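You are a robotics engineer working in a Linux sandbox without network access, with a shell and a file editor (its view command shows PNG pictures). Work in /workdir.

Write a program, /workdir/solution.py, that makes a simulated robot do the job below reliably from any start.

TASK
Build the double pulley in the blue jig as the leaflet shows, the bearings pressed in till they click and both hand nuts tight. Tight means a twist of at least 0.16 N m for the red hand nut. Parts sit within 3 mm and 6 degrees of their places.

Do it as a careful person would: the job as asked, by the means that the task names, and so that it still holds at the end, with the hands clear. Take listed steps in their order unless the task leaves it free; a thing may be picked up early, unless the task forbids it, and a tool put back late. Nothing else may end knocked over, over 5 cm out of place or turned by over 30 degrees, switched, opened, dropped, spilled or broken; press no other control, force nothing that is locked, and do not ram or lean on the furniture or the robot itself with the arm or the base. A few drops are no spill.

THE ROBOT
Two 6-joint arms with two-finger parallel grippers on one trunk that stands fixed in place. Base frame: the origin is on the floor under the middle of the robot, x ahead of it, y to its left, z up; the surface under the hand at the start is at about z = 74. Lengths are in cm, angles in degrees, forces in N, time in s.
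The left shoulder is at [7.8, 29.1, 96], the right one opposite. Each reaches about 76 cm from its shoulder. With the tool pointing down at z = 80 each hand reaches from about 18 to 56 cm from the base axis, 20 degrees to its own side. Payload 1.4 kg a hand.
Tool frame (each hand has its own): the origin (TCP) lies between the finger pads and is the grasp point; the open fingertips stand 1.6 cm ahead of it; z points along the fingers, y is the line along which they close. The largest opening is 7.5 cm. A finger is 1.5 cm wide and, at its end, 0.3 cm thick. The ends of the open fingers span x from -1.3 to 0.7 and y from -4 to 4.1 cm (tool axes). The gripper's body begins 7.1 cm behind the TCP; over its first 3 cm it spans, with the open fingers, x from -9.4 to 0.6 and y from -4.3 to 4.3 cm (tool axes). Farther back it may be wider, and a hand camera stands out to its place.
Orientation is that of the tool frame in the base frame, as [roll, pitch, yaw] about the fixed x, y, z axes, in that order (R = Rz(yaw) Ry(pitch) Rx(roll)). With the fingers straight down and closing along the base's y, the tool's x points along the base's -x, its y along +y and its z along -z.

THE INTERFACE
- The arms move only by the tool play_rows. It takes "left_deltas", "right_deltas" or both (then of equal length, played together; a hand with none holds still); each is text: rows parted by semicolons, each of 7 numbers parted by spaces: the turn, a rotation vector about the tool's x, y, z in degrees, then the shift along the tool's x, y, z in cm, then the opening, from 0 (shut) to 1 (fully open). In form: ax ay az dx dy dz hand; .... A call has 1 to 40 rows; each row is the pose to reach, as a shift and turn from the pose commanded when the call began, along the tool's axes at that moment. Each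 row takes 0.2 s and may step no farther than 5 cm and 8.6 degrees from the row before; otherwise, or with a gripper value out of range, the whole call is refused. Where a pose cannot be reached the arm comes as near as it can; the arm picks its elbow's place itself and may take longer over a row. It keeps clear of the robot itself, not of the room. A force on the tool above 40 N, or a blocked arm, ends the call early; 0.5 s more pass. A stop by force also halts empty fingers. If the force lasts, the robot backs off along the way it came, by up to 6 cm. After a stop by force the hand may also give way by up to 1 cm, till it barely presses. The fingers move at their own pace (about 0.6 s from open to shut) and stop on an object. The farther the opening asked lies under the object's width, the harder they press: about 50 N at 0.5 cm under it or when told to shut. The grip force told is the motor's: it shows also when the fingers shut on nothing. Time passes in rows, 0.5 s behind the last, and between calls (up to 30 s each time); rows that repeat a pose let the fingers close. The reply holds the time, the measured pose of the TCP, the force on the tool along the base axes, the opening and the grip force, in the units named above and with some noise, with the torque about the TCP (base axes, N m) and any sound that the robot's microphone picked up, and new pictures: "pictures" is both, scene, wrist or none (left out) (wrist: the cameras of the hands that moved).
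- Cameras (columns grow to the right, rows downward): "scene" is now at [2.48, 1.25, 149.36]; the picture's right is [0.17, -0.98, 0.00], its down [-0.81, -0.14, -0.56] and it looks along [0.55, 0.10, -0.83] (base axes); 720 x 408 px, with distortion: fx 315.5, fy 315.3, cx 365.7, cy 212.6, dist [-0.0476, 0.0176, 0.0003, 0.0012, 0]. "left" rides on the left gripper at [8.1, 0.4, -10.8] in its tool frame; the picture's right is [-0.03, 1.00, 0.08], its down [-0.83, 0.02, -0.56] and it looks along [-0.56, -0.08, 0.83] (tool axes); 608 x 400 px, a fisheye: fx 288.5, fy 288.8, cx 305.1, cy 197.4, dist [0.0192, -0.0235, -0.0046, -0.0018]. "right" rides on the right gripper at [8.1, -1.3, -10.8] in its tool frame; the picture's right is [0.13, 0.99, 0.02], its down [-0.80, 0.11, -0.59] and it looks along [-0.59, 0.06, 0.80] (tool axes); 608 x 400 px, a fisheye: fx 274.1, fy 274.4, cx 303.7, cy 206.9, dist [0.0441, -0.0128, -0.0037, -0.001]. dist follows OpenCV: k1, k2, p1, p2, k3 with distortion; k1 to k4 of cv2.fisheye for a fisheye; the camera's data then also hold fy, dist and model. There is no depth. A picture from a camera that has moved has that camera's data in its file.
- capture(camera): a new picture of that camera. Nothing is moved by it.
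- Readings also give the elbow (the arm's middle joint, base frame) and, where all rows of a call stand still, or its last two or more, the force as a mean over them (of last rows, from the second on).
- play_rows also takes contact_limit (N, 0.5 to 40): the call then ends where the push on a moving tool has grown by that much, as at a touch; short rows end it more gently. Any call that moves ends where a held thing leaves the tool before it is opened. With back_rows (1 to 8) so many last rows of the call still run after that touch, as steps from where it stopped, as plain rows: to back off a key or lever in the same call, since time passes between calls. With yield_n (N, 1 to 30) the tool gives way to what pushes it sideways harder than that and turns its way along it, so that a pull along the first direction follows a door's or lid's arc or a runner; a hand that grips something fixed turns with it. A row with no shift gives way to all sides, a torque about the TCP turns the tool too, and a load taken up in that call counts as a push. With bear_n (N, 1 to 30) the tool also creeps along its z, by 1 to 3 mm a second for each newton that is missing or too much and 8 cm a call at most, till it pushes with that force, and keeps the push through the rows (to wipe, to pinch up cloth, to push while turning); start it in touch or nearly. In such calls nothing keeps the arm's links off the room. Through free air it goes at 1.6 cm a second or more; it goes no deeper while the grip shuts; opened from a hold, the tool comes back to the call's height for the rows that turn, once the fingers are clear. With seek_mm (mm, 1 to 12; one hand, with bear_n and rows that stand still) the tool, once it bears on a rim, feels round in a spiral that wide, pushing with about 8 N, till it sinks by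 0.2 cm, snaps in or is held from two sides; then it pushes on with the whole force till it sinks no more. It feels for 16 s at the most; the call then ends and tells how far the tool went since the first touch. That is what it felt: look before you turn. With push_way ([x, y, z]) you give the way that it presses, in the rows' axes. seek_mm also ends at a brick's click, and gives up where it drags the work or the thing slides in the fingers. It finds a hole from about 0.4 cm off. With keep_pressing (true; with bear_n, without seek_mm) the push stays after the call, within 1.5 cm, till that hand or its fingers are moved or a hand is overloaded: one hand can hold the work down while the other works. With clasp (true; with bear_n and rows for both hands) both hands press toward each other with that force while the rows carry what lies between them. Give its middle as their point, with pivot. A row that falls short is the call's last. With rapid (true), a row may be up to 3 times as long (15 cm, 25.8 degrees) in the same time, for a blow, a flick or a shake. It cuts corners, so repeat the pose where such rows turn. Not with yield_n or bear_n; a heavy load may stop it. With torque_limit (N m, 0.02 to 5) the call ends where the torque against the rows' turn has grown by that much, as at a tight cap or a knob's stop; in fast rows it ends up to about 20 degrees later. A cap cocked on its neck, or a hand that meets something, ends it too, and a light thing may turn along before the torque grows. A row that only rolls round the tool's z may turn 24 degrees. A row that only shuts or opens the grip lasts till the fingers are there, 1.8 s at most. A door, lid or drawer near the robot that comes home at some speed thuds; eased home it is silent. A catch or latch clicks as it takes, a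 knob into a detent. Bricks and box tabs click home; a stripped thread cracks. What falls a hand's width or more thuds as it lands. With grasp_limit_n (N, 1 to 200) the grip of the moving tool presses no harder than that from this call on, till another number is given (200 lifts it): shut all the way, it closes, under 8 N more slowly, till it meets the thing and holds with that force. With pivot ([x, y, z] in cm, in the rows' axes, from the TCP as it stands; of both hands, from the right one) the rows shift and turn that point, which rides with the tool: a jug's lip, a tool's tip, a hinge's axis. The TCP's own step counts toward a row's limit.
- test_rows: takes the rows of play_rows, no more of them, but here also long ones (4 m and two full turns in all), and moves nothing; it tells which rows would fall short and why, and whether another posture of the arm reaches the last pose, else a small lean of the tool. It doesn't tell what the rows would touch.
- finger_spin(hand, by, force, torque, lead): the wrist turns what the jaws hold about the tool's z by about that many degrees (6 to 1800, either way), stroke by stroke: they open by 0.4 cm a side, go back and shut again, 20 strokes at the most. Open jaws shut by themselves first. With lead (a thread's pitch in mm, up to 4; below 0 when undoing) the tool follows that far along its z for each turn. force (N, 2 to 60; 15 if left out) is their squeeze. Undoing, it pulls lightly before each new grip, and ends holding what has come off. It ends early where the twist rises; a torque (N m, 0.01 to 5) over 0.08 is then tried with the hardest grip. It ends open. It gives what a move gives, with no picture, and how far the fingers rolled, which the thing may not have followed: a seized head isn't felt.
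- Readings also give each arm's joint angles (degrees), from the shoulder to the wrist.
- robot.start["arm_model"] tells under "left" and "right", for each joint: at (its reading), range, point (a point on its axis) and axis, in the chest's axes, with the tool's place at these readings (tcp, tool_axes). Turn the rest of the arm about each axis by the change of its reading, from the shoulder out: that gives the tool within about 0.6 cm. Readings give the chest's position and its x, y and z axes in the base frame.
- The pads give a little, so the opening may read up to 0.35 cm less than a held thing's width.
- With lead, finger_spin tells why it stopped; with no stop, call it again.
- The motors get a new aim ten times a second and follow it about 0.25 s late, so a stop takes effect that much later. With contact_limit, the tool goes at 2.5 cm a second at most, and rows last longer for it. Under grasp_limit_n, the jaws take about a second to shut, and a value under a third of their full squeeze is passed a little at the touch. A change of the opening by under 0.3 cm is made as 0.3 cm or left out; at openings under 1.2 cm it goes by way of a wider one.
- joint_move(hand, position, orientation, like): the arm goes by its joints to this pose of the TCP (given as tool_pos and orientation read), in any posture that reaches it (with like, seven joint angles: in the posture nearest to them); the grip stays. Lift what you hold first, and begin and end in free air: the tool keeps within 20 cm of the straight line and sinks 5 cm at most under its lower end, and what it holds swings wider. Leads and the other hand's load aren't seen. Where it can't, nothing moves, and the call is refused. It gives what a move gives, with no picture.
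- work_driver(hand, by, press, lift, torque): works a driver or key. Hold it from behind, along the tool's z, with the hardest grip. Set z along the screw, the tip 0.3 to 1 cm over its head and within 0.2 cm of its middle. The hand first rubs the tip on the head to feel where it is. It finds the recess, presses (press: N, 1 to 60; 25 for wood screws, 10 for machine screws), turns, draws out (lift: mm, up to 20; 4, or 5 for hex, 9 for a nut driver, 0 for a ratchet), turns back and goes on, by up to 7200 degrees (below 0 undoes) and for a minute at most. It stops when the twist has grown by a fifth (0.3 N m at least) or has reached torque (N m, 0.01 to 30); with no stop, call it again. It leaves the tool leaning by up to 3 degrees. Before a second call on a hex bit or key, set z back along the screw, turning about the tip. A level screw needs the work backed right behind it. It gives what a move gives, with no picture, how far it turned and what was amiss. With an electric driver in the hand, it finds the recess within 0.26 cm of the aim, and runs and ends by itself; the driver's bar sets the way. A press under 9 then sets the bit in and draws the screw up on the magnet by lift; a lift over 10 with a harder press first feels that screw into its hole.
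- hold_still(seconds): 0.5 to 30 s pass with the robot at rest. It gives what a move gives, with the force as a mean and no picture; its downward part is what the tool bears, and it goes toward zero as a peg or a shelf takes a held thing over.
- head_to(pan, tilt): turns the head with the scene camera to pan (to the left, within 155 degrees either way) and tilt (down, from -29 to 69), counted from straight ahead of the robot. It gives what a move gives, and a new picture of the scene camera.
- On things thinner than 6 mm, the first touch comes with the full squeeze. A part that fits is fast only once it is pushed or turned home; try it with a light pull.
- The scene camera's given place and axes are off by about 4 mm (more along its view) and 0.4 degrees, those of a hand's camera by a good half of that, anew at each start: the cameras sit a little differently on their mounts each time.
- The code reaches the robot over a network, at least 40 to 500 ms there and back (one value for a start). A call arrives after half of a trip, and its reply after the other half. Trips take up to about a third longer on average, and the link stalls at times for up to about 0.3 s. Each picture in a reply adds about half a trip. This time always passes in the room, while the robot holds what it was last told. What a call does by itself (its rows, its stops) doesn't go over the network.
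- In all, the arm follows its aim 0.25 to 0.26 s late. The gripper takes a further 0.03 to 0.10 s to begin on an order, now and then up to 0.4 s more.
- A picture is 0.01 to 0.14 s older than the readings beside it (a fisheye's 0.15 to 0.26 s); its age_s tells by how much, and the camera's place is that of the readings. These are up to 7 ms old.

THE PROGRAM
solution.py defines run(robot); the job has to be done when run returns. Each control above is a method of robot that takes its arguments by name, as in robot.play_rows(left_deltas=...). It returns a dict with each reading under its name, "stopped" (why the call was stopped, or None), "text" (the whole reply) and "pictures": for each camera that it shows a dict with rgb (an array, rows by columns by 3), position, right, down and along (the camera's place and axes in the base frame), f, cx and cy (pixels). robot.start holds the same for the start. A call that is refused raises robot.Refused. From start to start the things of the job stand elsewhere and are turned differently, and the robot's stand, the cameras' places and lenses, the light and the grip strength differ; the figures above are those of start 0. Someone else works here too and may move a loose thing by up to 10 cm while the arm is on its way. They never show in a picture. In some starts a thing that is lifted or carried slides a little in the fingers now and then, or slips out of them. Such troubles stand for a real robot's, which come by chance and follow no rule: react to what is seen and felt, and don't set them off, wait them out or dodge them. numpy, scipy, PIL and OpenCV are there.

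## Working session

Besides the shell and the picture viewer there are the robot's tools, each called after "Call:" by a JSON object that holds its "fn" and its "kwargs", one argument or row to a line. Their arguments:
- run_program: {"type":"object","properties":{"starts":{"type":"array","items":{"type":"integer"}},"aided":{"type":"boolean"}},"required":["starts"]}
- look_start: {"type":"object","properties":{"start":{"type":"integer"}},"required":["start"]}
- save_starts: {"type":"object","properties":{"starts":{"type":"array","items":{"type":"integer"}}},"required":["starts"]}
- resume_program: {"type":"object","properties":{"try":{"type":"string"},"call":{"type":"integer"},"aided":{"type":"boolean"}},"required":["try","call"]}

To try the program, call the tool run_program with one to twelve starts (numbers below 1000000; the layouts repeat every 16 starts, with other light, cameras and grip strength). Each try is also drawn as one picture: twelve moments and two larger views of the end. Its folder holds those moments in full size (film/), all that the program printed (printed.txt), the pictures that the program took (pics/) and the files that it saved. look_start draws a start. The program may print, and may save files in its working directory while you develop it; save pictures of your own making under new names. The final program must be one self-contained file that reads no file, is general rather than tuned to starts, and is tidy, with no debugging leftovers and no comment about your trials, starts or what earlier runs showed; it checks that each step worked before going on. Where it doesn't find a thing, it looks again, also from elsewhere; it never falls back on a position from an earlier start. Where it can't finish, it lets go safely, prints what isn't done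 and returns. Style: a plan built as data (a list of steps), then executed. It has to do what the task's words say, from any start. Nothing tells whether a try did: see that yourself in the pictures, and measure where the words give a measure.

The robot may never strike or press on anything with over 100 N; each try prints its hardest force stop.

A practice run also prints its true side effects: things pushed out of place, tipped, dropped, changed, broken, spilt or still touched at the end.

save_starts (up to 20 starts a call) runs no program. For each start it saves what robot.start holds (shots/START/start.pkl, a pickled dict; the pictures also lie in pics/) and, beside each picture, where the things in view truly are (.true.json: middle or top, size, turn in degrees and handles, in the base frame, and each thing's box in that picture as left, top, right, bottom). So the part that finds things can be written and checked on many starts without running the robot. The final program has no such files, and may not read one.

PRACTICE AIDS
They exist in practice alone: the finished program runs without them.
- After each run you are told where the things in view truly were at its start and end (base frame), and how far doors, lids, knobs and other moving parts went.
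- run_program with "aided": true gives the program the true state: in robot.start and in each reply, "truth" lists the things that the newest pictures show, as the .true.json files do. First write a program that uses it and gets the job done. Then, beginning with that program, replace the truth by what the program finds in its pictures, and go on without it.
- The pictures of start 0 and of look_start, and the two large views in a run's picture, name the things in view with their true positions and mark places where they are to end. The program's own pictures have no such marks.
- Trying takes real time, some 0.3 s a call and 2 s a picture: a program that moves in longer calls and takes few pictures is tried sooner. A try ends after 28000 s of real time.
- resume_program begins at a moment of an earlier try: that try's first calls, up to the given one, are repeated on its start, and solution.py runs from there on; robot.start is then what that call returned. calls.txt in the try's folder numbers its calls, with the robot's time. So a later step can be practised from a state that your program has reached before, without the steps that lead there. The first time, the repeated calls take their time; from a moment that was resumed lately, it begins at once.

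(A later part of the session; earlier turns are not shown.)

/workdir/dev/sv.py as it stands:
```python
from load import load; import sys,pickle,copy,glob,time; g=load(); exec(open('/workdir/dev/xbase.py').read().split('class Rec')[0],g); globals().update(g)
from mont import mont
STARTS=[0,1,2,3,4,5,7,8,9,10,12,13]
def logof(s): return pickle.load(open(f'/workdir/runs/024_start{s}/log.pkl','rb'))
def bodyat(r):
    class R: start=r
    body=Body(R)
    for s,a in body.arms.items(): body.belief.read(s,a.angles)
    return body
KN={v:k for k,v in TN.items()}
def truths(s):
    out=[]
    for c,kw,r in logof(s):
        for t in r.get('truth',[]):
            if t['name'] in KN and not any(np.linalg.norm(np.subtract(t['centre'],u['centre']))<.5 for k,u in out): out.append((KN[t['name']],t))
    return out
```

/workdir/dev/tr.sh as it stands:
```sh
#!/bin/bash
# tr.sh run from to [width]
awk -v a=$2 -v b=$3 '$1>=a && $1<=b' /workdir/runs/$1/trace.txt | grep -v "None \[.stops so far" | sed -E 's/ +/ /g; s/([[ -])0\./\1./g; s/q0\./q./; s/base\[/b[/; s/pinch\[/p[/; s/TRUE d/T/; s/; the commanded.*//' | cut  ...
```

Call:
{"fn": "run_program", "kwargs": {
  "starts": [212,213,214,215,216,217,218,219,220,221,222,223]
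}}

```text
start 212: the program ran to its end; ended at 1530 s after 675 calls; force stops 0; side effects: none; picture: runs/040_start212/film.png
truly, at the start (base frame, cm): studded side plate middle [57.5, -10.4, 77.8], turned -157.0 degrees; orange cable guard middle [28.6, -48.7, 76.6], turned -94.0 degrees; drilled side plate middle [44.6, -58.3, 76.1], turned 61.0 degrees; brass bush middle [41.5, -26.6, 75.6], turned 88.0 degrees; black pulley wheel middle [70.6, -26.2, 75.7], turned -55.0 degrees; white spacer middle [42.9, -19.9, 75.1], turned -172.0 degrees; brass bush middle [61.2, -49.7, 75.6], turned 160.0 degrees; black pulley wheel middle [35.8, -45.3, 75.7], turned 123.0 degrees; white spacer middle [47.4, -64.3, 75.1], turned 46.0 degrees; ball bearing middle [49.3, 2.1, 75.1], turned -145.0 degrees; red hand nut middle [30.8, -38.1, 75.8], turned -118.0 degrees; ball bearing middle [41.8, -37.3, 75.1], turned -121.0 degrees; red hand nut middle [62.3, -36.2, 75.8], turned -101.0 degrees; plate rest middle [44.2, -58.4, 75.2], turned -99.0 degrees
truly, at the end (base frame, cm): studded side plate middle [50.6, -38.1, 79.7], turned -122.0 degrees; orange cable guard middle [50.6, -38.1, 79.0], turned -122.0 degrees; drilled side plate middle [50.6, -38.1, 81.3], turned -122.0 degrees; brass bush middle [53.0, -34.3, 78.0], turned 62.0 degrees; black pulley wheel middle [48.1, -41.9, 78.8], turned -33.0 degrees; white spacer middle [53.1, -34.3, 80.6], turned -180.0 degrees; brass bush middle [48.2, -41.9, 78.0], turned 143.0 degrees; black pulley wheel middle [53.0, -34.3, 78.8], turned -179.0 degrees; ball bearing middle [48.1, -41.9, 79.6], turned 166.0 degrees; red hand nut middle [48.0, -42.0, 82.7], turned -140.0 degrees; ball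 bearing middle [53.0, -34.3, 79.6], turned -97.0 degrees; red hand nut middle [52.9, -34.1, 82.7], turned 134.0 degrees; plate rest middle [44.1, -58.3, 75.2], turned -99.0 degrees
The pulley is built.

start 213: the program ran to its end; ended at 1798 s after 757 calls; force stops 0; side effects: none; picture: runs/040_start213/film.png
truly, at the start (base frame, cm): studded side plate middle [59.7, 4.7, 78.0], turned -132.0 degrees; orange cable guard middle [61.9, -22.1, 76.9], turned 30.0 degrees; drilled side plate middle [50.6, -37.9, 76.3], turned 116.0 degrees; brass bush middle [39.0, -15.8, 76.0], turned 114.0 degrees; black pulley wheel middle [43.6, 20.1, 76.0], turned 150.0 degrees; white spacer middle [30.8, -50.0, 75.5], turned -123.0 degrees; brass bush middle [36.2, -0.8, 76.0], turned 19.0 degrees; black pulley wheel middle [31.3, -33.7, 76.0], turned -33.0 degrees; white spacer middle [28.2, -27.8, 75.5], turned 120.0 degrees; ball bearing middle [62.1, -6.2, 75.5], turned 67.0 degrees; red hand nut middle [30.0, -11.6, 76.1], turned 144.0 degrees; ball bearing middle [41.3, -34.9, 75.5], turned 87.0 degrees; red hand nut middle [47.6, -58.6, 76.1], turned 95.0 degrees; plate rest middle [50.9, -38.4, 75.6], turned -75.0 degrees
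truly, at the end (base frame, cm): studded side plate middle [51.3, -17.0, 79.9], turned -101.0 degrees; orange cable guard middle [51.2, -17.0, 79.2], turned 79.0 degrees; drilled side plate middle [51.3, -17.0, 81.3], turned -101.0 degrees; black pulley wheel middle [50.4, -21.2, 79.0], turned 139.0 degrees; white spacer middle [52.2, -12.7, 80.7], turned -78.0 degrees; brass bush middle [50.4, -21.2, 78.2], turned -9.0 degrees; black pulley wheel middle [52.2, -12.8, 79.0], turned 53.0 degrees; white spacer middle [50.4, -21.2, 80.7], turned 68.0 degrees; ball bearing middle [50.4, -21.2, 79.8], turned 76.0 degrees; red hand nut middle [50.6, -21.2, 82.7], turned -15.0 degrees; ball bearing middle [52.2, -12.8, 79.8], turned 117.0 degrees; red hand nut middle [52.2, -12.6, 82.7], turned 72.0 degrees; yellow weight plate middle [54.2, 65.4, 78.7], turned -11.0 degrees; red weight plate middle [55.0, 69.7, 80.5], turned -11.0 degrees; plate rest middle [50.9, -38.4, 75.6], turned -75.0 degrees; blue weight plate middle [55.8, 74.1, 79.5], turned -11.0 degrees
To put the second bearing on: the fingers shut to 0.0 cm, which does not suit the bearing.
The pulley is built.

start 214: the program ran to its end; ended at 1579 s after 647 calls; force stops 0; side effects: none; picture: runs/040_start214/film.png
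truly, at the start (base frame, cm): studded side plate middle [54.4, 37.4, 76.4], turned -11.0 degrees; orange cable guard middle [33.5, 27.5, 75.3], turned -29.0 degrees; drilled side plate middle [51.9, -21.8, 74.6], turned -65.0 degrees; brass bush middle [46.6, 24.8, 74.3], turned -55.0 degrees; black pulley wheel middle [37.9, 35.9, 74.3], turned -4.0 degrees; white spacer middle [45.1, 19.1, 73.7], turned 48.0 degrees; brass bush middle [31.6, 13.5, 74.3], turned 45.0 degrees; black pulley wheel middle [39.2, -21.2, 74.3], turned 107.0 degrees; white spacer middle [36.8, -9.8, 73.7], turned -110.0 degrees; ball bearing middle [53.0, 8.4, 73.7], turned -149.0 degrees; red hand nut middle [32.4, -31.1, 74.4], turned -173.0 degrees; ball bearing middle [30.9, 8.7, 73.7], turned -105.0 degrees; red hand nut middle [33.0, 0.2, 74.4], turned 67.0 degrees; plate rest middle [52.2, -22.1, 73.8], turned -92.0 degrees
truly, at the end (base frame, cm): studded side plate middle [45.6, 4.6, 78.3], turned -90.0 degrees; orange cable guard middle [45.6, 4.7, 77.6], turned -89.0 degrees; drilled side plate middle [45.6, 4.7, 79.9], turned 90.0 degrees; black pulley wheel middle [45.5, 9.1, 77.4], turned -82.0 degrees; black pulley wheel middle [45.5, 0.2, 77.4], turned 150.0 degrees; red hand nut middle [45.7, 0.2, 81.3], turned 37.0 degrees; red hand nut middle [45.5, 8.9, 81.3], turned -108.0 degrees; yellow weight plate middle [31.6, 85.9, 76.9], turned 1.0 degrees; red weight plate middle [31.5, 90.3, 78.8], turned 1.0 degrees
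The pulley is built.

start 215: the program ran to its end; ended at 1818 s after 795 calls; force stops 0; side effects: none; picture: runs/040_start215/film.png
truly, at the start (base frame, cm): studded side plate middle [62.7, 10.7, 76.5], turned -59.0 degrees; orange cable guard middle [67.4, 22.1, 75.4], turned 66.0 degrees; drilled side plate middle [56.0, -21.6, 74.6], turned 129.0 degrees; brass bush middle [55.9, 25.9, 74.4], turned 56.0 degrees; black pulley wheel middle [43.3, 30.3, 74.4], turned -55.0 degrees; white spacer middle [51.3, 18.6, 73.8], turned -113.0 degrees; brass bush middle [57.3, -30.6, 74.4], turned 0.0 degrees; black pulley wheel middle [33.5, -8.5, 74.4], turned 180.0 degrees; white spacer middle [45.8, -1.4, 73.8], turned 109.0 degrees; ball bearing middle [38.5, -1.7, 73.8], turned 83.0 degrees; red hand nut middle [43.2, 8.5, 74.5], turned 124.0 degrees; ball bearing middle [63.6, 31.6, 73.8], turned 133.0 degrees; red hand nut middle [33.1, 11.1, 74.5], turned 51.0 degrees
truly, at the end (base frame, cm): studded side plate middle [52.9, 3.3, 78.4], turned -84.0 degrees; orange cable guard middle [53.0, 3.3, 77.7], turned 96.0 degrees; drilled side plate middle [53.0, 3.2, 79.9], turned -84.0 degrees; black pulley wheel middle [52.4, 7.8, 77.5], turned -110.0 degrees; black pulley wheel middle [53.5, -1.2, 77.5], turned -166.0 degrees; ball bearing middle [52.4, 7.8, 78.3], turned 99.0 degrees; red hand nut middle [52.3, 7.6, 81.4], turned -146.0 degrees; red hand nut middle [53.3, -1.0, 81.4], turned 128.0 degrees; yellow weight plate middle [30.7, 82.8, 77.0], turned 7.0 degrees
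To press the first bearing in till it clicks: the bearing did not click.
The pulley is built.

start 216: the program ran to its end; ended at 1438 s after 606 calls; force stops 1, the hardest at 40 N; side effects: none; picture: runs/040_start216/film.png
truly, at the start (base frame, cm): studded side plate middle [66.8, 33.8, 77.0], turned -128.0 degrees; orange cable guard middle [30.2, -15.1, 75.9], turned -159.0 degrees; drilled side plate middle [60.1, -16.7, 75.4], turned 82.0 degrees; brass bush middle [33.4, 15.8, 75.0], turned -142.0 degrees; black pulley wheel middle [46.8, 42.7, 75.0], turned 137.0 degrees; white spacer middle [35.1, 37.6, 74.5], turned -62.0 degrees; brass bush middle [37.2, -14.2, 75.0], turned 122.0 degrees; black pulley wheel middle [36.6, -21.2, 75.0], turned 63.0 degrees; white spacer middle [58.5, 8.2, 74.5], turned 152.0 degrees; ball bearing middle [35.5, 28.4, 74.5], turned 117.0 degrees; red hand nut middle [37.0, 3.3, 75.1], turned 159.0 degrees; ball bearing middle [45.5, 15.9, 74.5], turned 85.0 degrees; red hand nut middle [34.2, -4.9, 75.1], turned 68.0 degrees; plate rest middle [59.9, -17.2, 74.6], turned -73.0 degrees
truly, at the end (base frame, cm): studded side plate middle [52.0, 5.3, 78.8], turned -93.0 degrees; orange cable guard middle [52.0, 5.3, 78.1], turned -93.0 degrees; drilled side plate middle [60.1, -16.7, 75.4], turned 82.0 degrees; brass bush middle [36.8, 12.4, 75.0], turned -93.0 degrees; black pulley wheel middle [36.7, 12.4, 75.8], turned 24.0 degrees; white spacer middle [35.1, 37.6, 74.5], turned -62.0 degrees; brass bush middle [51.8, 1.1, 77.2], turned 131.0 degrees; black pulley wheel middle [52.3, 9.3, 77.5], turned -17.0 degrees; white spacer middle [40.7, -2.3, 74.5], turned 104.0 degrees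; ball bearing middle [35.5, 28.4, 74.5], turned 117.0 degrees; red hand nut middle [37.0, 3.3, 75.1], turned 159.0 degrees; ball bearing middle [45.5, 15.9, 74.5], turned 85.0 degrees; red hand nut middle [34.2, -4.9, 75.1], turned 68.0 degrees; yellow weight plate middle [43.8, 87.3, 77.7], turned -3.0 degrees
To put the first wheel on: the wheel does not go on.
To put the first wheel on: the left arm was stopped: stopped in row 9 (left hand): the force on the tool passed its limit at 40 N (the readings are from after the stop); the commanded pose is now the measured one.
To put the first wheel on: the wheel does not lie on its seat.
To put the first wheel on: the wheel does not lie on its seat.
To put the first wheel on: the wheel does not lie on its seat.
To put the first wheel on: the wheel does not lie on its seat.
To put the first wheel on: the wheel does not lie on its seat.
Not done: put the first wheel on; put the second wheel on; put the first bearing on; put the second bearing on; press the first bearing in till it clicks; press the second bearing in till it clicks; put the first spacer on; put the second spacer on; lay the drilled plate on; put the first hand nut on; put the second hand nut on; tighten the first hand nut; tighten the second hand nut; make sure that the first hand nut is still tight.

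start 217: the program ran to its end; ended at 1716 s after 775 calls; force stops 0; side effects: none; picture: runs/040_start217/film.png
truly, at the start (base frame, cm): studded side plate middle [52.0, 30.8, 77.1], turned -97.0 degrees; orange cable guard middle [37.4, 19.7, 76.0], turned 158.0 degrees; drilled side plate middle [52.3, -17.6, 75.4], turned 67.0 degrees; brass bush middle [62.4, -11.5, 75.0], turned 118.0 degrees; black pulley wheel middle [34.1, 45.5, 75.0], turned 124.0 degrees; white spacer middle [62.1, 12.8, 74.4], turned -29.0 degrees; brass bush middle [39.9, 28.2, 75.0], turned 126.0 degrees; black pulley wheel middle [44.5, -28.2, 75.0], turned -54.0 degrees; white spacer middle [31.0, -11.7, 74.4], turned -6.0 degrees; ball bearing middle [60.5, 7.3, 74.4], turned -84.0 degrees; red hand nut middle [33.0, 31.4, 75.1], turned -13.0 degrees; ball bearing middle [33.3, -24.6, 74.4], turned -165.0 degrees; red hand nut middle [31.0, 9.7, 75.1], turned -86.0 degrees; plate rest middle [52.8, -17.6, 74.6], turned -122.0 degrees
truly, at the end (base frame, cm): studded side plate middle [52.1, 9.4, 79.1], turned -89.0 degrees; orange cable guard middle [52.1, 9.3, 78.3], turned 90.0 degrees; drilled side plate middle [52.1, 9.4, 80.6], turned 90.0 degrees; black pulley wheel middle [52.1, 13.9, 78.2], turned 41.0 degrees; black pulley wheel middle [52.1, 4.8, 78.2], turned -12.0 degrees; red hand nut middle [51.9, 14.0, 82.1], turned 144.0 degrees; red hand nut middle [52.0, 4.9, 82.1], turned 145.0 degrees
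The pulley is built.

start 218: the program ran to its end; ended at 1792 s after 871 calls; force stops 0; side effects: none; picture: runs/040_start218/film.png
truly, at the start (base frame, cm): studded side plate middle [71.2, 2.0, 76.3], turned 64.0 degrees; orange cable guard middle [35.3, -33.8, 75.2], turned 55.0 degrees; drilled side plate middle [52.0, -45.6, 74.6], turned -43.0 degrees; brass bush middle [44.9, -32.0, 74.2], turned 1.0 degrees; black pulley wheel middle [61.6, 21.4, 74.2], turned 39.0 degrees; white spacer middle [44.0, 23.9, 73.6], turned -79.0 degrees; brass bush middle [46.1, 17.5, 74.2], turned -35.0 degrees; black pulley wheel middle [40.3, -53.2, 74.2], turned 40.0 degrees; white spacer middle [61.1, -50.1, 73.6], turned -151.0 degrees; ball bearing middle [51.2, 21.7, 73.6], turned -159.0 degrees; red hand nut middle [42.8, -37.3, 74.3], turned 31.0 degrees; ball bearing middle [67.1, -17.0, 73.6], turned 151.0 degrees; red hand nut middle [37.9, -8.9, 74.3], turned 174.0 degrees; plate rest middle [51.5, -45.7, 73.8], turned -79.0 degrees; yellow weight plate middle [63.8, 66.0, 76.8], turned -14.0 degrees; red weight plate middle [64.9, 70.3, 78.7], turned -14.0 degrees
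truly, at the end (base frame, cm): studded side plate middle [56.4, -16.1, 78.2], turned 75.0 degrees; orange cable guard middle [56.3, -16.2, 77.5], turned 75.0 degrees; drilled side plate middle [56.4, -16.1, 79.7], turned 75.0 degrees; black pulley wheel middle [55.3, -20.4, 77.3], turned 19.0 degrees; white spacer middle [55.2, -20.4, 79.0], turned -124.0 degrees; black pulley wheel middle [57.5, -11.8, 77.3], turned 132.0 degrees; white spacer middle [57.5, -11.8, 79.0], turned -113.0 degrees; ball bearing middle [55.3, -20.4, 78.1], turned 94.0 degrees; red hand nut middle [55.4, -20.5, 81.1], turned -40.0 degrees; ball bearing middle [57.5, -11.8, 78.1], turned 170.0 degrees; red hand nut middle [57.6, -11.8, 81.1], turned 32.0 degrees; plate rest middle [51.5, -45.8, 73.8], turned -79.0 degrees
To put the first bush on: the bush does not show between the fingers.
To put the second bearing on: the fingers shut to 0.0 cm, which does not suit the bearing.
The pulley is built.

start 219: the program ran to its end; ended at 1910 s after 709 calls; force stops 0; side effects: none; picture: runs/040_start219/film.png
truly, at the start (base frame, cm): studded side plate middle [57.1, 7.8, 76.6], turned 115.0 degrees; orange cable guard middle [59.4, -3.6, 75.5], turned -4.0 degrees; drilled side plate middle [54.7, -36.1, 75.0], turned 88.0 degrees; brass bush middle [37.6, -11.3, 74.6], turned -126.0 degrees; black pulley wheel middle [58.5, 23.3, 74.6], turned -76.0 degrees; white spacer middle [34.7, 10.1, 74.1], turned -59.0 degrees; brass bush middle [62.4, 0.0, 74.6], turned 11.0 degrees; black pulley wheel middle [26.1, -42.2, 74.6], turned -22.0 degrees; white spacer middle [31.3, -14.9, 74.1], turned -64.0 degrees; ball bearing middle [34.7, -5.1, 74.1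], turned 136.0 degrees; red hand nut middle [49.4, 24.1, 74.7], turned -70.0 degrees; ball bearing middle [47.7, -36.0, 74.1], turned 120.0 degrees; red hand nut middle [28.7, -34.1, 74.7], turned 132.0 degrees; plate rest middle [54.5, -35.6, 74.2], turned -67.0 degrees; yellow weight plate middle [50.6, 72.8, 77.3], turned -10.0 degrees; red weight plate middle [51.4, 77.2, 79.1], turned -10.0 degrees
truly, at the end (base frame, cm): studded side plate middle [49.1, -9.6, 78.5], turned 80.0 degrees; orange cable guard middle [49.1, -9.6, 77.8], turned 78.0 degrees; drilled side plate middle [49.1, -9.6, 79.9], turned -100.0 degrees; black pulley wheel middle [48.4, -13.8, 77.6], turned -127.0 degrees; black pulley wheel middle [49.9, -5.4, 77.6], turned 105.0 degrees; red hand nut middle [48.4, -13.8, 81.3], turned 32.0 degrees; ball bearing middle [49.9, -5.4, 78.4], turned 163.0 degrees; red hand nut middle [49.8, -5.5, 81.3], turned -115.0 degrees; yellow weight plate middle [50.6, 72.8, 77.3], turned -10.0 degrees; red weight plate middle [51.4, 77.2, 79.1], turned -10.0 degrees; blue weight plate middle [52.1, 81.5, 78.1], turned -10.0 degrees; plate rest middle [54.5, -35.6, 74.2], turned -67.0 degrees
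To put the second wheel on: the wheel does not show between the fingers.
The pulley is built.

start 220: the program ran to its end; ended at 1936 s after 700 calls; force stops 0; side effects: none; picture: runs/040_start220/film.png
truly, at the start (base frame, cm): studded side plate middle [32.8, 25.7, 77.0], turned -94.0 degrees; orange cable guard middle [47.6, 13.4, 76.0], turned 122.0 degrees; drilled side plate middle [58.6, -27.5, 75.4], turned 86.0 degrees; brass bush middle [43.9, -32.7, 75.0], turned 140.0 degrees; black pulley wheel middle [53.7, 28.4, 75.1], turned -82.0 degrees; white spacer middle [33.3, 3.0, 74.5], turned -94.0 degrees; brass bush middle [42.9, 3.6, 75.0], turned 142.0 degrees; black pulley wheel middle [64.6, 0.4, 75.1], turned 144.0 degrees; white spacer middle [55.0, -15.3, 74.5], turned 69.0 degrees; ball bearing middle [57.4, 18.0, 74.5], turned -172.0 degrees; red hand nut middle [37.9, -21.9, 75.1], turned -77.0 degrees; ball bearing middle [49.9, -22.2, 74.5], turned -146.0 degrees; red hand nut middle [51.8, 18.2, 75.1], turned -164.0 degrees; plate rest middle [58.3, -27.1, 74.6], turned -105.0 degrees; yellow weight plate middle [33.6, 79.9, 77.7], turned 5.0 degrees; red weight plate middle [33.8, 82.1, 79.6], turned 2.0 degrees
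truly, at the end (base frame, cm): studded side plate middle [49.2, -3.4, 78.9], turned -89.0 degrees; orange cable guard middle [49.2, -3.4, 78.2], turned 90.0 degrees; drilled side plate middle [49.2, -3.4, 80.4], turned 91.0 degrees; black pulley wheel middle [49.1, 0.9, 78.1], turned -145.0 degrees; black pulley wheel middle [49.2, -7.7, 78.1], turned 123.0 degrees; ball bearing middle [49.1, 0.9, 78.8], turned 156.0 degrees; red hand nut middle [49.3, -7.9, 81.8], turned -78.0 degrees; ball bearing middle [49.2, -7.7, 78.8], turned -120.0 degrees; red hand nut middle [49.0, 1.0, 81.8], turned 138.0 degrees; yellow weight plate middle [33.6, 79.9, 77.7], turned 5.0 degrees; red weight plate middle [33.8, 82.1, 79.6], turned 2.0 degrees; blue weight plate middle [33.6, 86.5, 78.5], turned 2.0 degrees; slotted plate holder middle [33.6, 88.7, 75.3], turned -88.0 degrees
To put the second bush on: the bush does not show between the fingers.
The pulley is built.

start 221: the program ran to its end; ended at 1992 s after 776 calls; force stops 0; side effects: none; picture: runs/040_start221/film.png
truly, at the start (base frame, cm): studded side plate middle [61.2, 44.2, 76.4], turned 138.0 degrees; orange cable guard middle [49.7, 25.5, 75.3], turned 74.0 degrees; drilled side plate middle [64.1, -8.1, 74.5], turned 35.0 degrees; brass bush middle [41.1, 36.3, 74.3], turned -64.0 degrees; black pulley wheel middle [68.6, 25.7, 74.3], turned -165.0 degrees; white spacer middle [44.9, 4.3, 73.7], turned -12.0 degrees; brass bush middle [36.4, 26.2, 74.3], turned 148.0 degrees; black pulley wheel middle [66.5, 10.2, 74.3], turned -104.0 degrees; white spacer middle [49.2, 33.3, 73.7], turned -104.0 degrees; ball bearing middle [46.7, -26.0, 73.7], turned -76.0 degrees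; red hand nut middle [41.6, 46.5, 74.4], turned -18.0 degrees; ball bearing middle [33.6, 4.4, 73.7], turned -39.0 degrees; red hand nut middle [44.8, -5.5, 74.4], turned -135.0 degrees; plate rest middle [64.3, -8.6, 73.8], turned -122.0 degrees
truly, at the end (base frame, cm): studded side plate middle [55.1, 11.8, 78.4], turned 92.0 degrees; orange cable guard middle [55.0, 11.7, 77.6], turned 92.0 degrees; drilled side plate middle [55.1, 11.8, 79.9], turned -88.0 degrees; black pulley wheel middle [54.9, 16.4, 77.5], turned 143.0 degrees; black pulley wheel middle [55.2, 7.2, 77.5], turned -179.0 degrees; red hand nut middle [55.2, 7.1, 81.4], turned -91.0 degrees; red hand nut middle [54.9, 16.2, 81.4], turned -91.0 degrees
To put the second bearing on: the fingers shut to 0.0 cm, which does not suit the bearing.
To put the second bearing on: the bearing is not where it was.
The pulley is built.

start 222: the program ran to its end; ended at 1611 s after 703 calls; force stops 0; side effects: none; picture: runs/040_start222/film.png
truly, at the start (base frame, cm): studded side plate middle [48.6, 33.7, 77.6], turned 165.0 degrees; orange cable guard middle [34.5, 22.7, 76.5], turned -18.0 degrees; drilled side plate middle [60.0, -13.3, 75.8], turned 78.0 degrees; brass bush middle [50.9, 16.9, 75.5], turned -48.0 degrees; black pulley wheel middle [56.8, -1.7, 75.5], turned -95.0 degrees; white spacer middle [53.0, 3.8, 74.9], turned 148.0 degrees; brass bush middle [43.6, -42.8, 75.5], turned 158.0 degrees; black pulley wheel middle [51.8, -22.4, 75.5], turned -93.0 degrees; white spacer middle [49.5, -9.9, 74.9], turned -9.0 degrees; ball bearing middle [39.6, 30.6, 74.9], turned -93.0 degrees; red hand nut middle [35.8, -6.2, 75.6], turned 78.0 degrees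; ball bearing middle [53.1, -31.9, 74.9], turned 5.0 degrees; red hand nut middle [27.9, 28.3, 75.6], turned -94.0 degrees
truly, at the end (base frame, cm): studded side plate middle [46.5, 2.5, 79.5], turned 102.0 degrees; orange cable guard middle [46.5, 2.5, 78.8], turned -78.0 degrees; drilled side plate middle [46.5, 2.5, 81.0], turned 101.0 degrees; black pulley wheel middle [47.4, -1.8, 78.6], turned -58.0 degrees; black pulley wheel middle [45.6, 6.9, 78.6], turned -27.0 degrees; red hand nut middle [45.5, 6.8, 82.4], turned -136.0 degrees; red hand nut middle [47.4, -1.7, 82.4], turned 80.0 degrees; slotted plate holder middle [14.7, 90.3, 75.7], turned -78.0 degrees
The pulley is built.

start 223: the program ran to its end; ended at 1623 s after 648 calls; force stops 0; side effects: none; picture: runs/040_start223/film.png
truly, at the start (base frame, cm): studded side plate middle [49.1, 34.9, 76.6], turned 102.0 degrees; orange cable guard middle [52.0, -11.4, 75.5], turned 174.0 degrees; drilled side plate middle [63.2, -16.5, 75.0], turned 132.0 degrees; brass bush middle [37.0, 5.4, 74.6], turned 106.0 degrees; black pulley wheel middle [36.2, 39.8, 74.6], turned -69.0 degrees; white spacer middle [43.2, 4.9, 74.1], turned -174.0 degrees; brass bush middle [58.1, -4.6, 74.6], turned -1.0 degrees; black pulley wheel middle [44.2, -22.6, 74.6], turned -109.0 degrees; white spacer middle [53.9, 22.5, 74.1], turned 79.0 degrees; ball bearing middle [39.8, 10.9, 74.1], turned -81.0 degrees; red hand nut middle [28.0, 23.8, 74.7], turned -133.0 degrees; ball bearing middle [34.5, 23.4, 74.1], turned -42.0 degrees; red hand nut middle [38.3, -3.1, 74.7], turned 136.0 degrees; leaflet middle [72.3, 21.3, 87.1], turned -82.0 degrees
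truly, at the end (base frame, cm): studded side plate middle [48.1, 12.5, 78.5], turned 95.0 degrees; orange cable guard middle [48.1, 12.4, 77.8], turned -84.0 degrees; drilled side plate middle [48.2, 12.5, 79.9], turned -85.0 degrees; black pulley wheel middle [47.8, 16.7, 77.6], turned -146.0 degrees; black pulley wheel middle [48.5, 8.2, 77.6], turned -69.0 degrees; red hand nut middle [48.6, 8.2, 81.3], turned -12.0 degrees; red hand nut middle [47.7, 16.6, 81.3], turned -99.0 degrees; yellow weight plate middle [27.4, 92.3, 77.3], turned 6.0 degrees
The pulley is built.
```

```bash
cd /workdir; cp -r src dev/src_040; a=$(grep "STEP put the first bush" runs/040_start216/trace.txt | cut -d' ' -f1); b=$(grep -m2 SETBACK runs/040_start216/trace.txt | tail -1| cut -d' ' -f1); dev/tr.sh 040_start216 $a $b 115 | grep -v "close_in\|set_down" | head -60
```

```text
82 confirm l guar2 q.83/1.1/139 b[-.06 -.05 .38] y0.1 t0.7 p[-.04 .12 9.99] op3.49 F2 
82 STEP put the first bush on cpu 29 scale .921
82 take bush4 left cost .0 pitch 15 roll 0 at [32.52 15.86] q [-28 21 133 9 2 2] to [51.59 9.05] [-25 59 57 59 -15 
84 take l bush4 q.73/1.6/111 b[10.30 20.97 -1.95] y-87.4 t0.3 p[-.02 -.14 12.17] op3.49 F1 !dril3:0.31/2
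84 missing ['dril3']
92 grasp l bush4 q.70/1.2/127 b[10.30 21.03 -1.94] y-88.0 t0.6 p[-.04 .00 1.79] op1.43 F0 
94 take l bush4 q.73/1.7/130 b[10.25 20.89 1.36] y-87.8 t1.2 p[.00 -.02 1.81] op1.43 F-1 
97 fit l bush4 q.70/1.2/129 b[4.18 -.00 10.57] y-80.2 t0.6 p[-.06 -.00 1.79] op1.43 F-2 
99 enter l bush4 q.67/2.8/131 b[4.81 .11 6.95] y-79.8 t1.0 p[.03 -.03 1.83] op1.43 F-1 
101 enter l bush4 q.65/2.2/129 b[4.66 .04 5.36] y-80.1 t0.6 p[-.01 -.01 1.80] op1.43 F-0 
103 slide_do l bush4 q.52/1.7/108 b[4.63 .13 .52] y-79.6 t0.2 p[-.01 .02 1.81] op1.43 F-1 
106 confirm l bush4 q.71/0.8/108 b[4.60 .00 .38] y-80.2 t0.8 p[-.11 .16 9.95] op3.53 F1 
106 STEP put the second bush on cpu 35 scale .921
106 take bush9 left cost .9 pitch 25 roll 0 at [36.32 -13.89] q [-55 55 72 25 3 3] to [50.82 .66] [-36 62 53 51 -22
108 take l bush9 q.73/1.6/116 b[-21.89 15.20 -1.98] y-88.5 t0.3 p[-.19 .34 12.13] op3.53 F0 
118 grasp l bush9 q.68/1.3/139 b[-21.94 15.16 -1.96] y-87.8 t0.3 p[-.06 -.01 1.92] op1.53 F-0 
120 take l bush9 q.74/1.3/138 b[-21.82 15.20 .92] y-87.9 t0.4 p[-.06 .01 1.91] op1.53 F-1 
123 fit l bush9 q.66/2.3/140 b[-4.95 .12 10.74] y-80.1 t1.5 p[-.01 .00 1.94] op1.53 F-1 
125 enter l bush9 q.70/2.1/149 b[-4.55 -.02 7.06] y-80.0 t0.3 p[-.07 -.03 1.96] op1.53 F-1 
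127 enter l bush9 q.71/1.4/141 b[-4.59 -.07 5.71] y-80.1 t0.3 p[-.08 -.01 1.95] op1.53 F-1 
129 slide_do l bush9 q.58/1.8/93 b[-4.59 .05 .41] y-79.0 t1.1 p[-.04 -.03 1.96] op1.53 F-1 
132 confirm l bush9 q.66/1.0/115 b[-4.62 .08 .43] y-78.7 t0.3 p[-.05 -.09 9.96] op3.53 F1 
132 STEP put the first wheel on cpu 39 scale .922
132 take whee5 left cost .4 pitch 15 roll 0 at [45.86 42.50] q [ 18 41 100 22 2 5] to [51.75 9.06] [ -25 65 46 75 -
134 take l whee5 q.74/2.6/231 b[40.20 7.93 -1.89] y-91.1 t0.3 p[-.07 -.36 12.11] op7.50 F-0 
142 grasp l whee5 q.73/1.3/326 b[40.17 7.95 -1.87] y-90.4 t0.2 p[-.17 -.02 1.06] op6.38 F-0 
144 take l whee5 q.75/0.7/322 b[40.16 7.88 1.35] y-90.4 t0.2 p[-.18 -.01 1.05] op6.38 F-1 
147 fit l whee5 q.65/1.3/320 b[4.86 -.40 10.63] y-159.4 t0.8 p[-.17 .00 1.04] op6.38 F-0 
149 enter l whee5 q.65/0.9/319 b[4.56 .18 6.80] y-159.9 t0.4 p[-.16 .01 1.06] op6.38 F-0 
151 enter l whee5 q.61/0.8/324 b[4.66 .08 5.24] y-159.7 t0.3 p[-.17 -.00 1.06] op6.38 F-1 
153 enter l whee5 q.59/1.1/311 b[4.59 .06 3.06] y-160.4 t0.2 p[-.19 .01 1.07] op6.38 F0 
155 enter l whee5 q.55/2.3/304 b[4.48 .11 2.40] y-159.9 t1.2 p[-.22 -.00 1.09] op6.38 F2 
155 rub
157 enter l whee5 q.56/1.7/300 b[4.57 .05 2.37] y-160.3 t0.4 p[-.26 .00 1.10] op6.38 F3 
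159 enter l whee5 q.60/2.4/321 b[4.72 .13 3.07] y-159.8 t0.4 p[-.29 .03 1.09] op6.38 F-1 
161 enter l whee5 q.57/2.2/300 b[4.60 -.01 2.32] y-160.3 t0.5 p[-.35 .03 1.06] op6.38 F3 
161 rub
163 enter l whee5 q.56/1.7/300 b[4.57 -.02 2.32] y-159.9 t0.1 p[-.32 .03 1.09] op6.38 F2 
165 enter l whee5 q.54/1.3/306 b[4.61 .13 2.70] y-160.2 t0.4 p[-.33 .03 1.09] op6.38 F-0 
167 enter l whee5 q.53/3.5/309 b[4.61 -.04 2.34] y-160.1 t0.2 p[-.34 .07 1.12] op6.38 F2 
167 rub
169 enter l whee5 q.56/1.8/306 b[4.63 .02 2.29] y-160.0 t0.4 p[-.34 .05 1.12] op6.38 F3 
171 enter l whee5 q.53/0.6/317 b[4.67 .07 2.78] y-160.0 t0.1 p[-.35 .05 1.12] op6.38 F-2 
173 enter l whee5 q.54/0.8/308 b[4.61 -.05 2.28] y-160.1 t0.3 p[-.35 .05 1.14] op6.38 F0 
173 rub
175 enter l whee5 q.53/1.3/302 b[4.58 -.01 2.25] y-159.8 t0.3 p[-.34 .02 1.13] op6.38 F4 
177 enter l whee5 q.56/2.7/319 b[4.71 .02 2.97] y-160.0 t1.3 p[-.34 .06 1.11] op6.38 F-1 
179 enter l whee5 q.54/3.0/305 b[4.57 -.04 2.22] y-159.7 t0.8 p[-.30 .02 1.13] op6.38 F2 
179 rub
181 enter l whee5 q.54/0.6/301 b[4.61 .09 2.25] y-160.3 t0.3 p[-.28 .02 1.12] op6.38 F2 
181 SETBACK the wheel does not go on
181 resting [35.49 12.49 73.63] t1 pitch 14 [-31 29 123 12 0 -3]
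187 >> play_rows stopped in row 9 (left hand): the force on the tool passed its limit at 40 N (the readings are fro
187 SETBACK the left arm was stopped: stopped in row 9 (left hand): the force on the tool passed its limit at 40 N 
187 resting [35.50 12.50 73.59] t0 pitch 14 [-31 29 123 12 0 -3]
```

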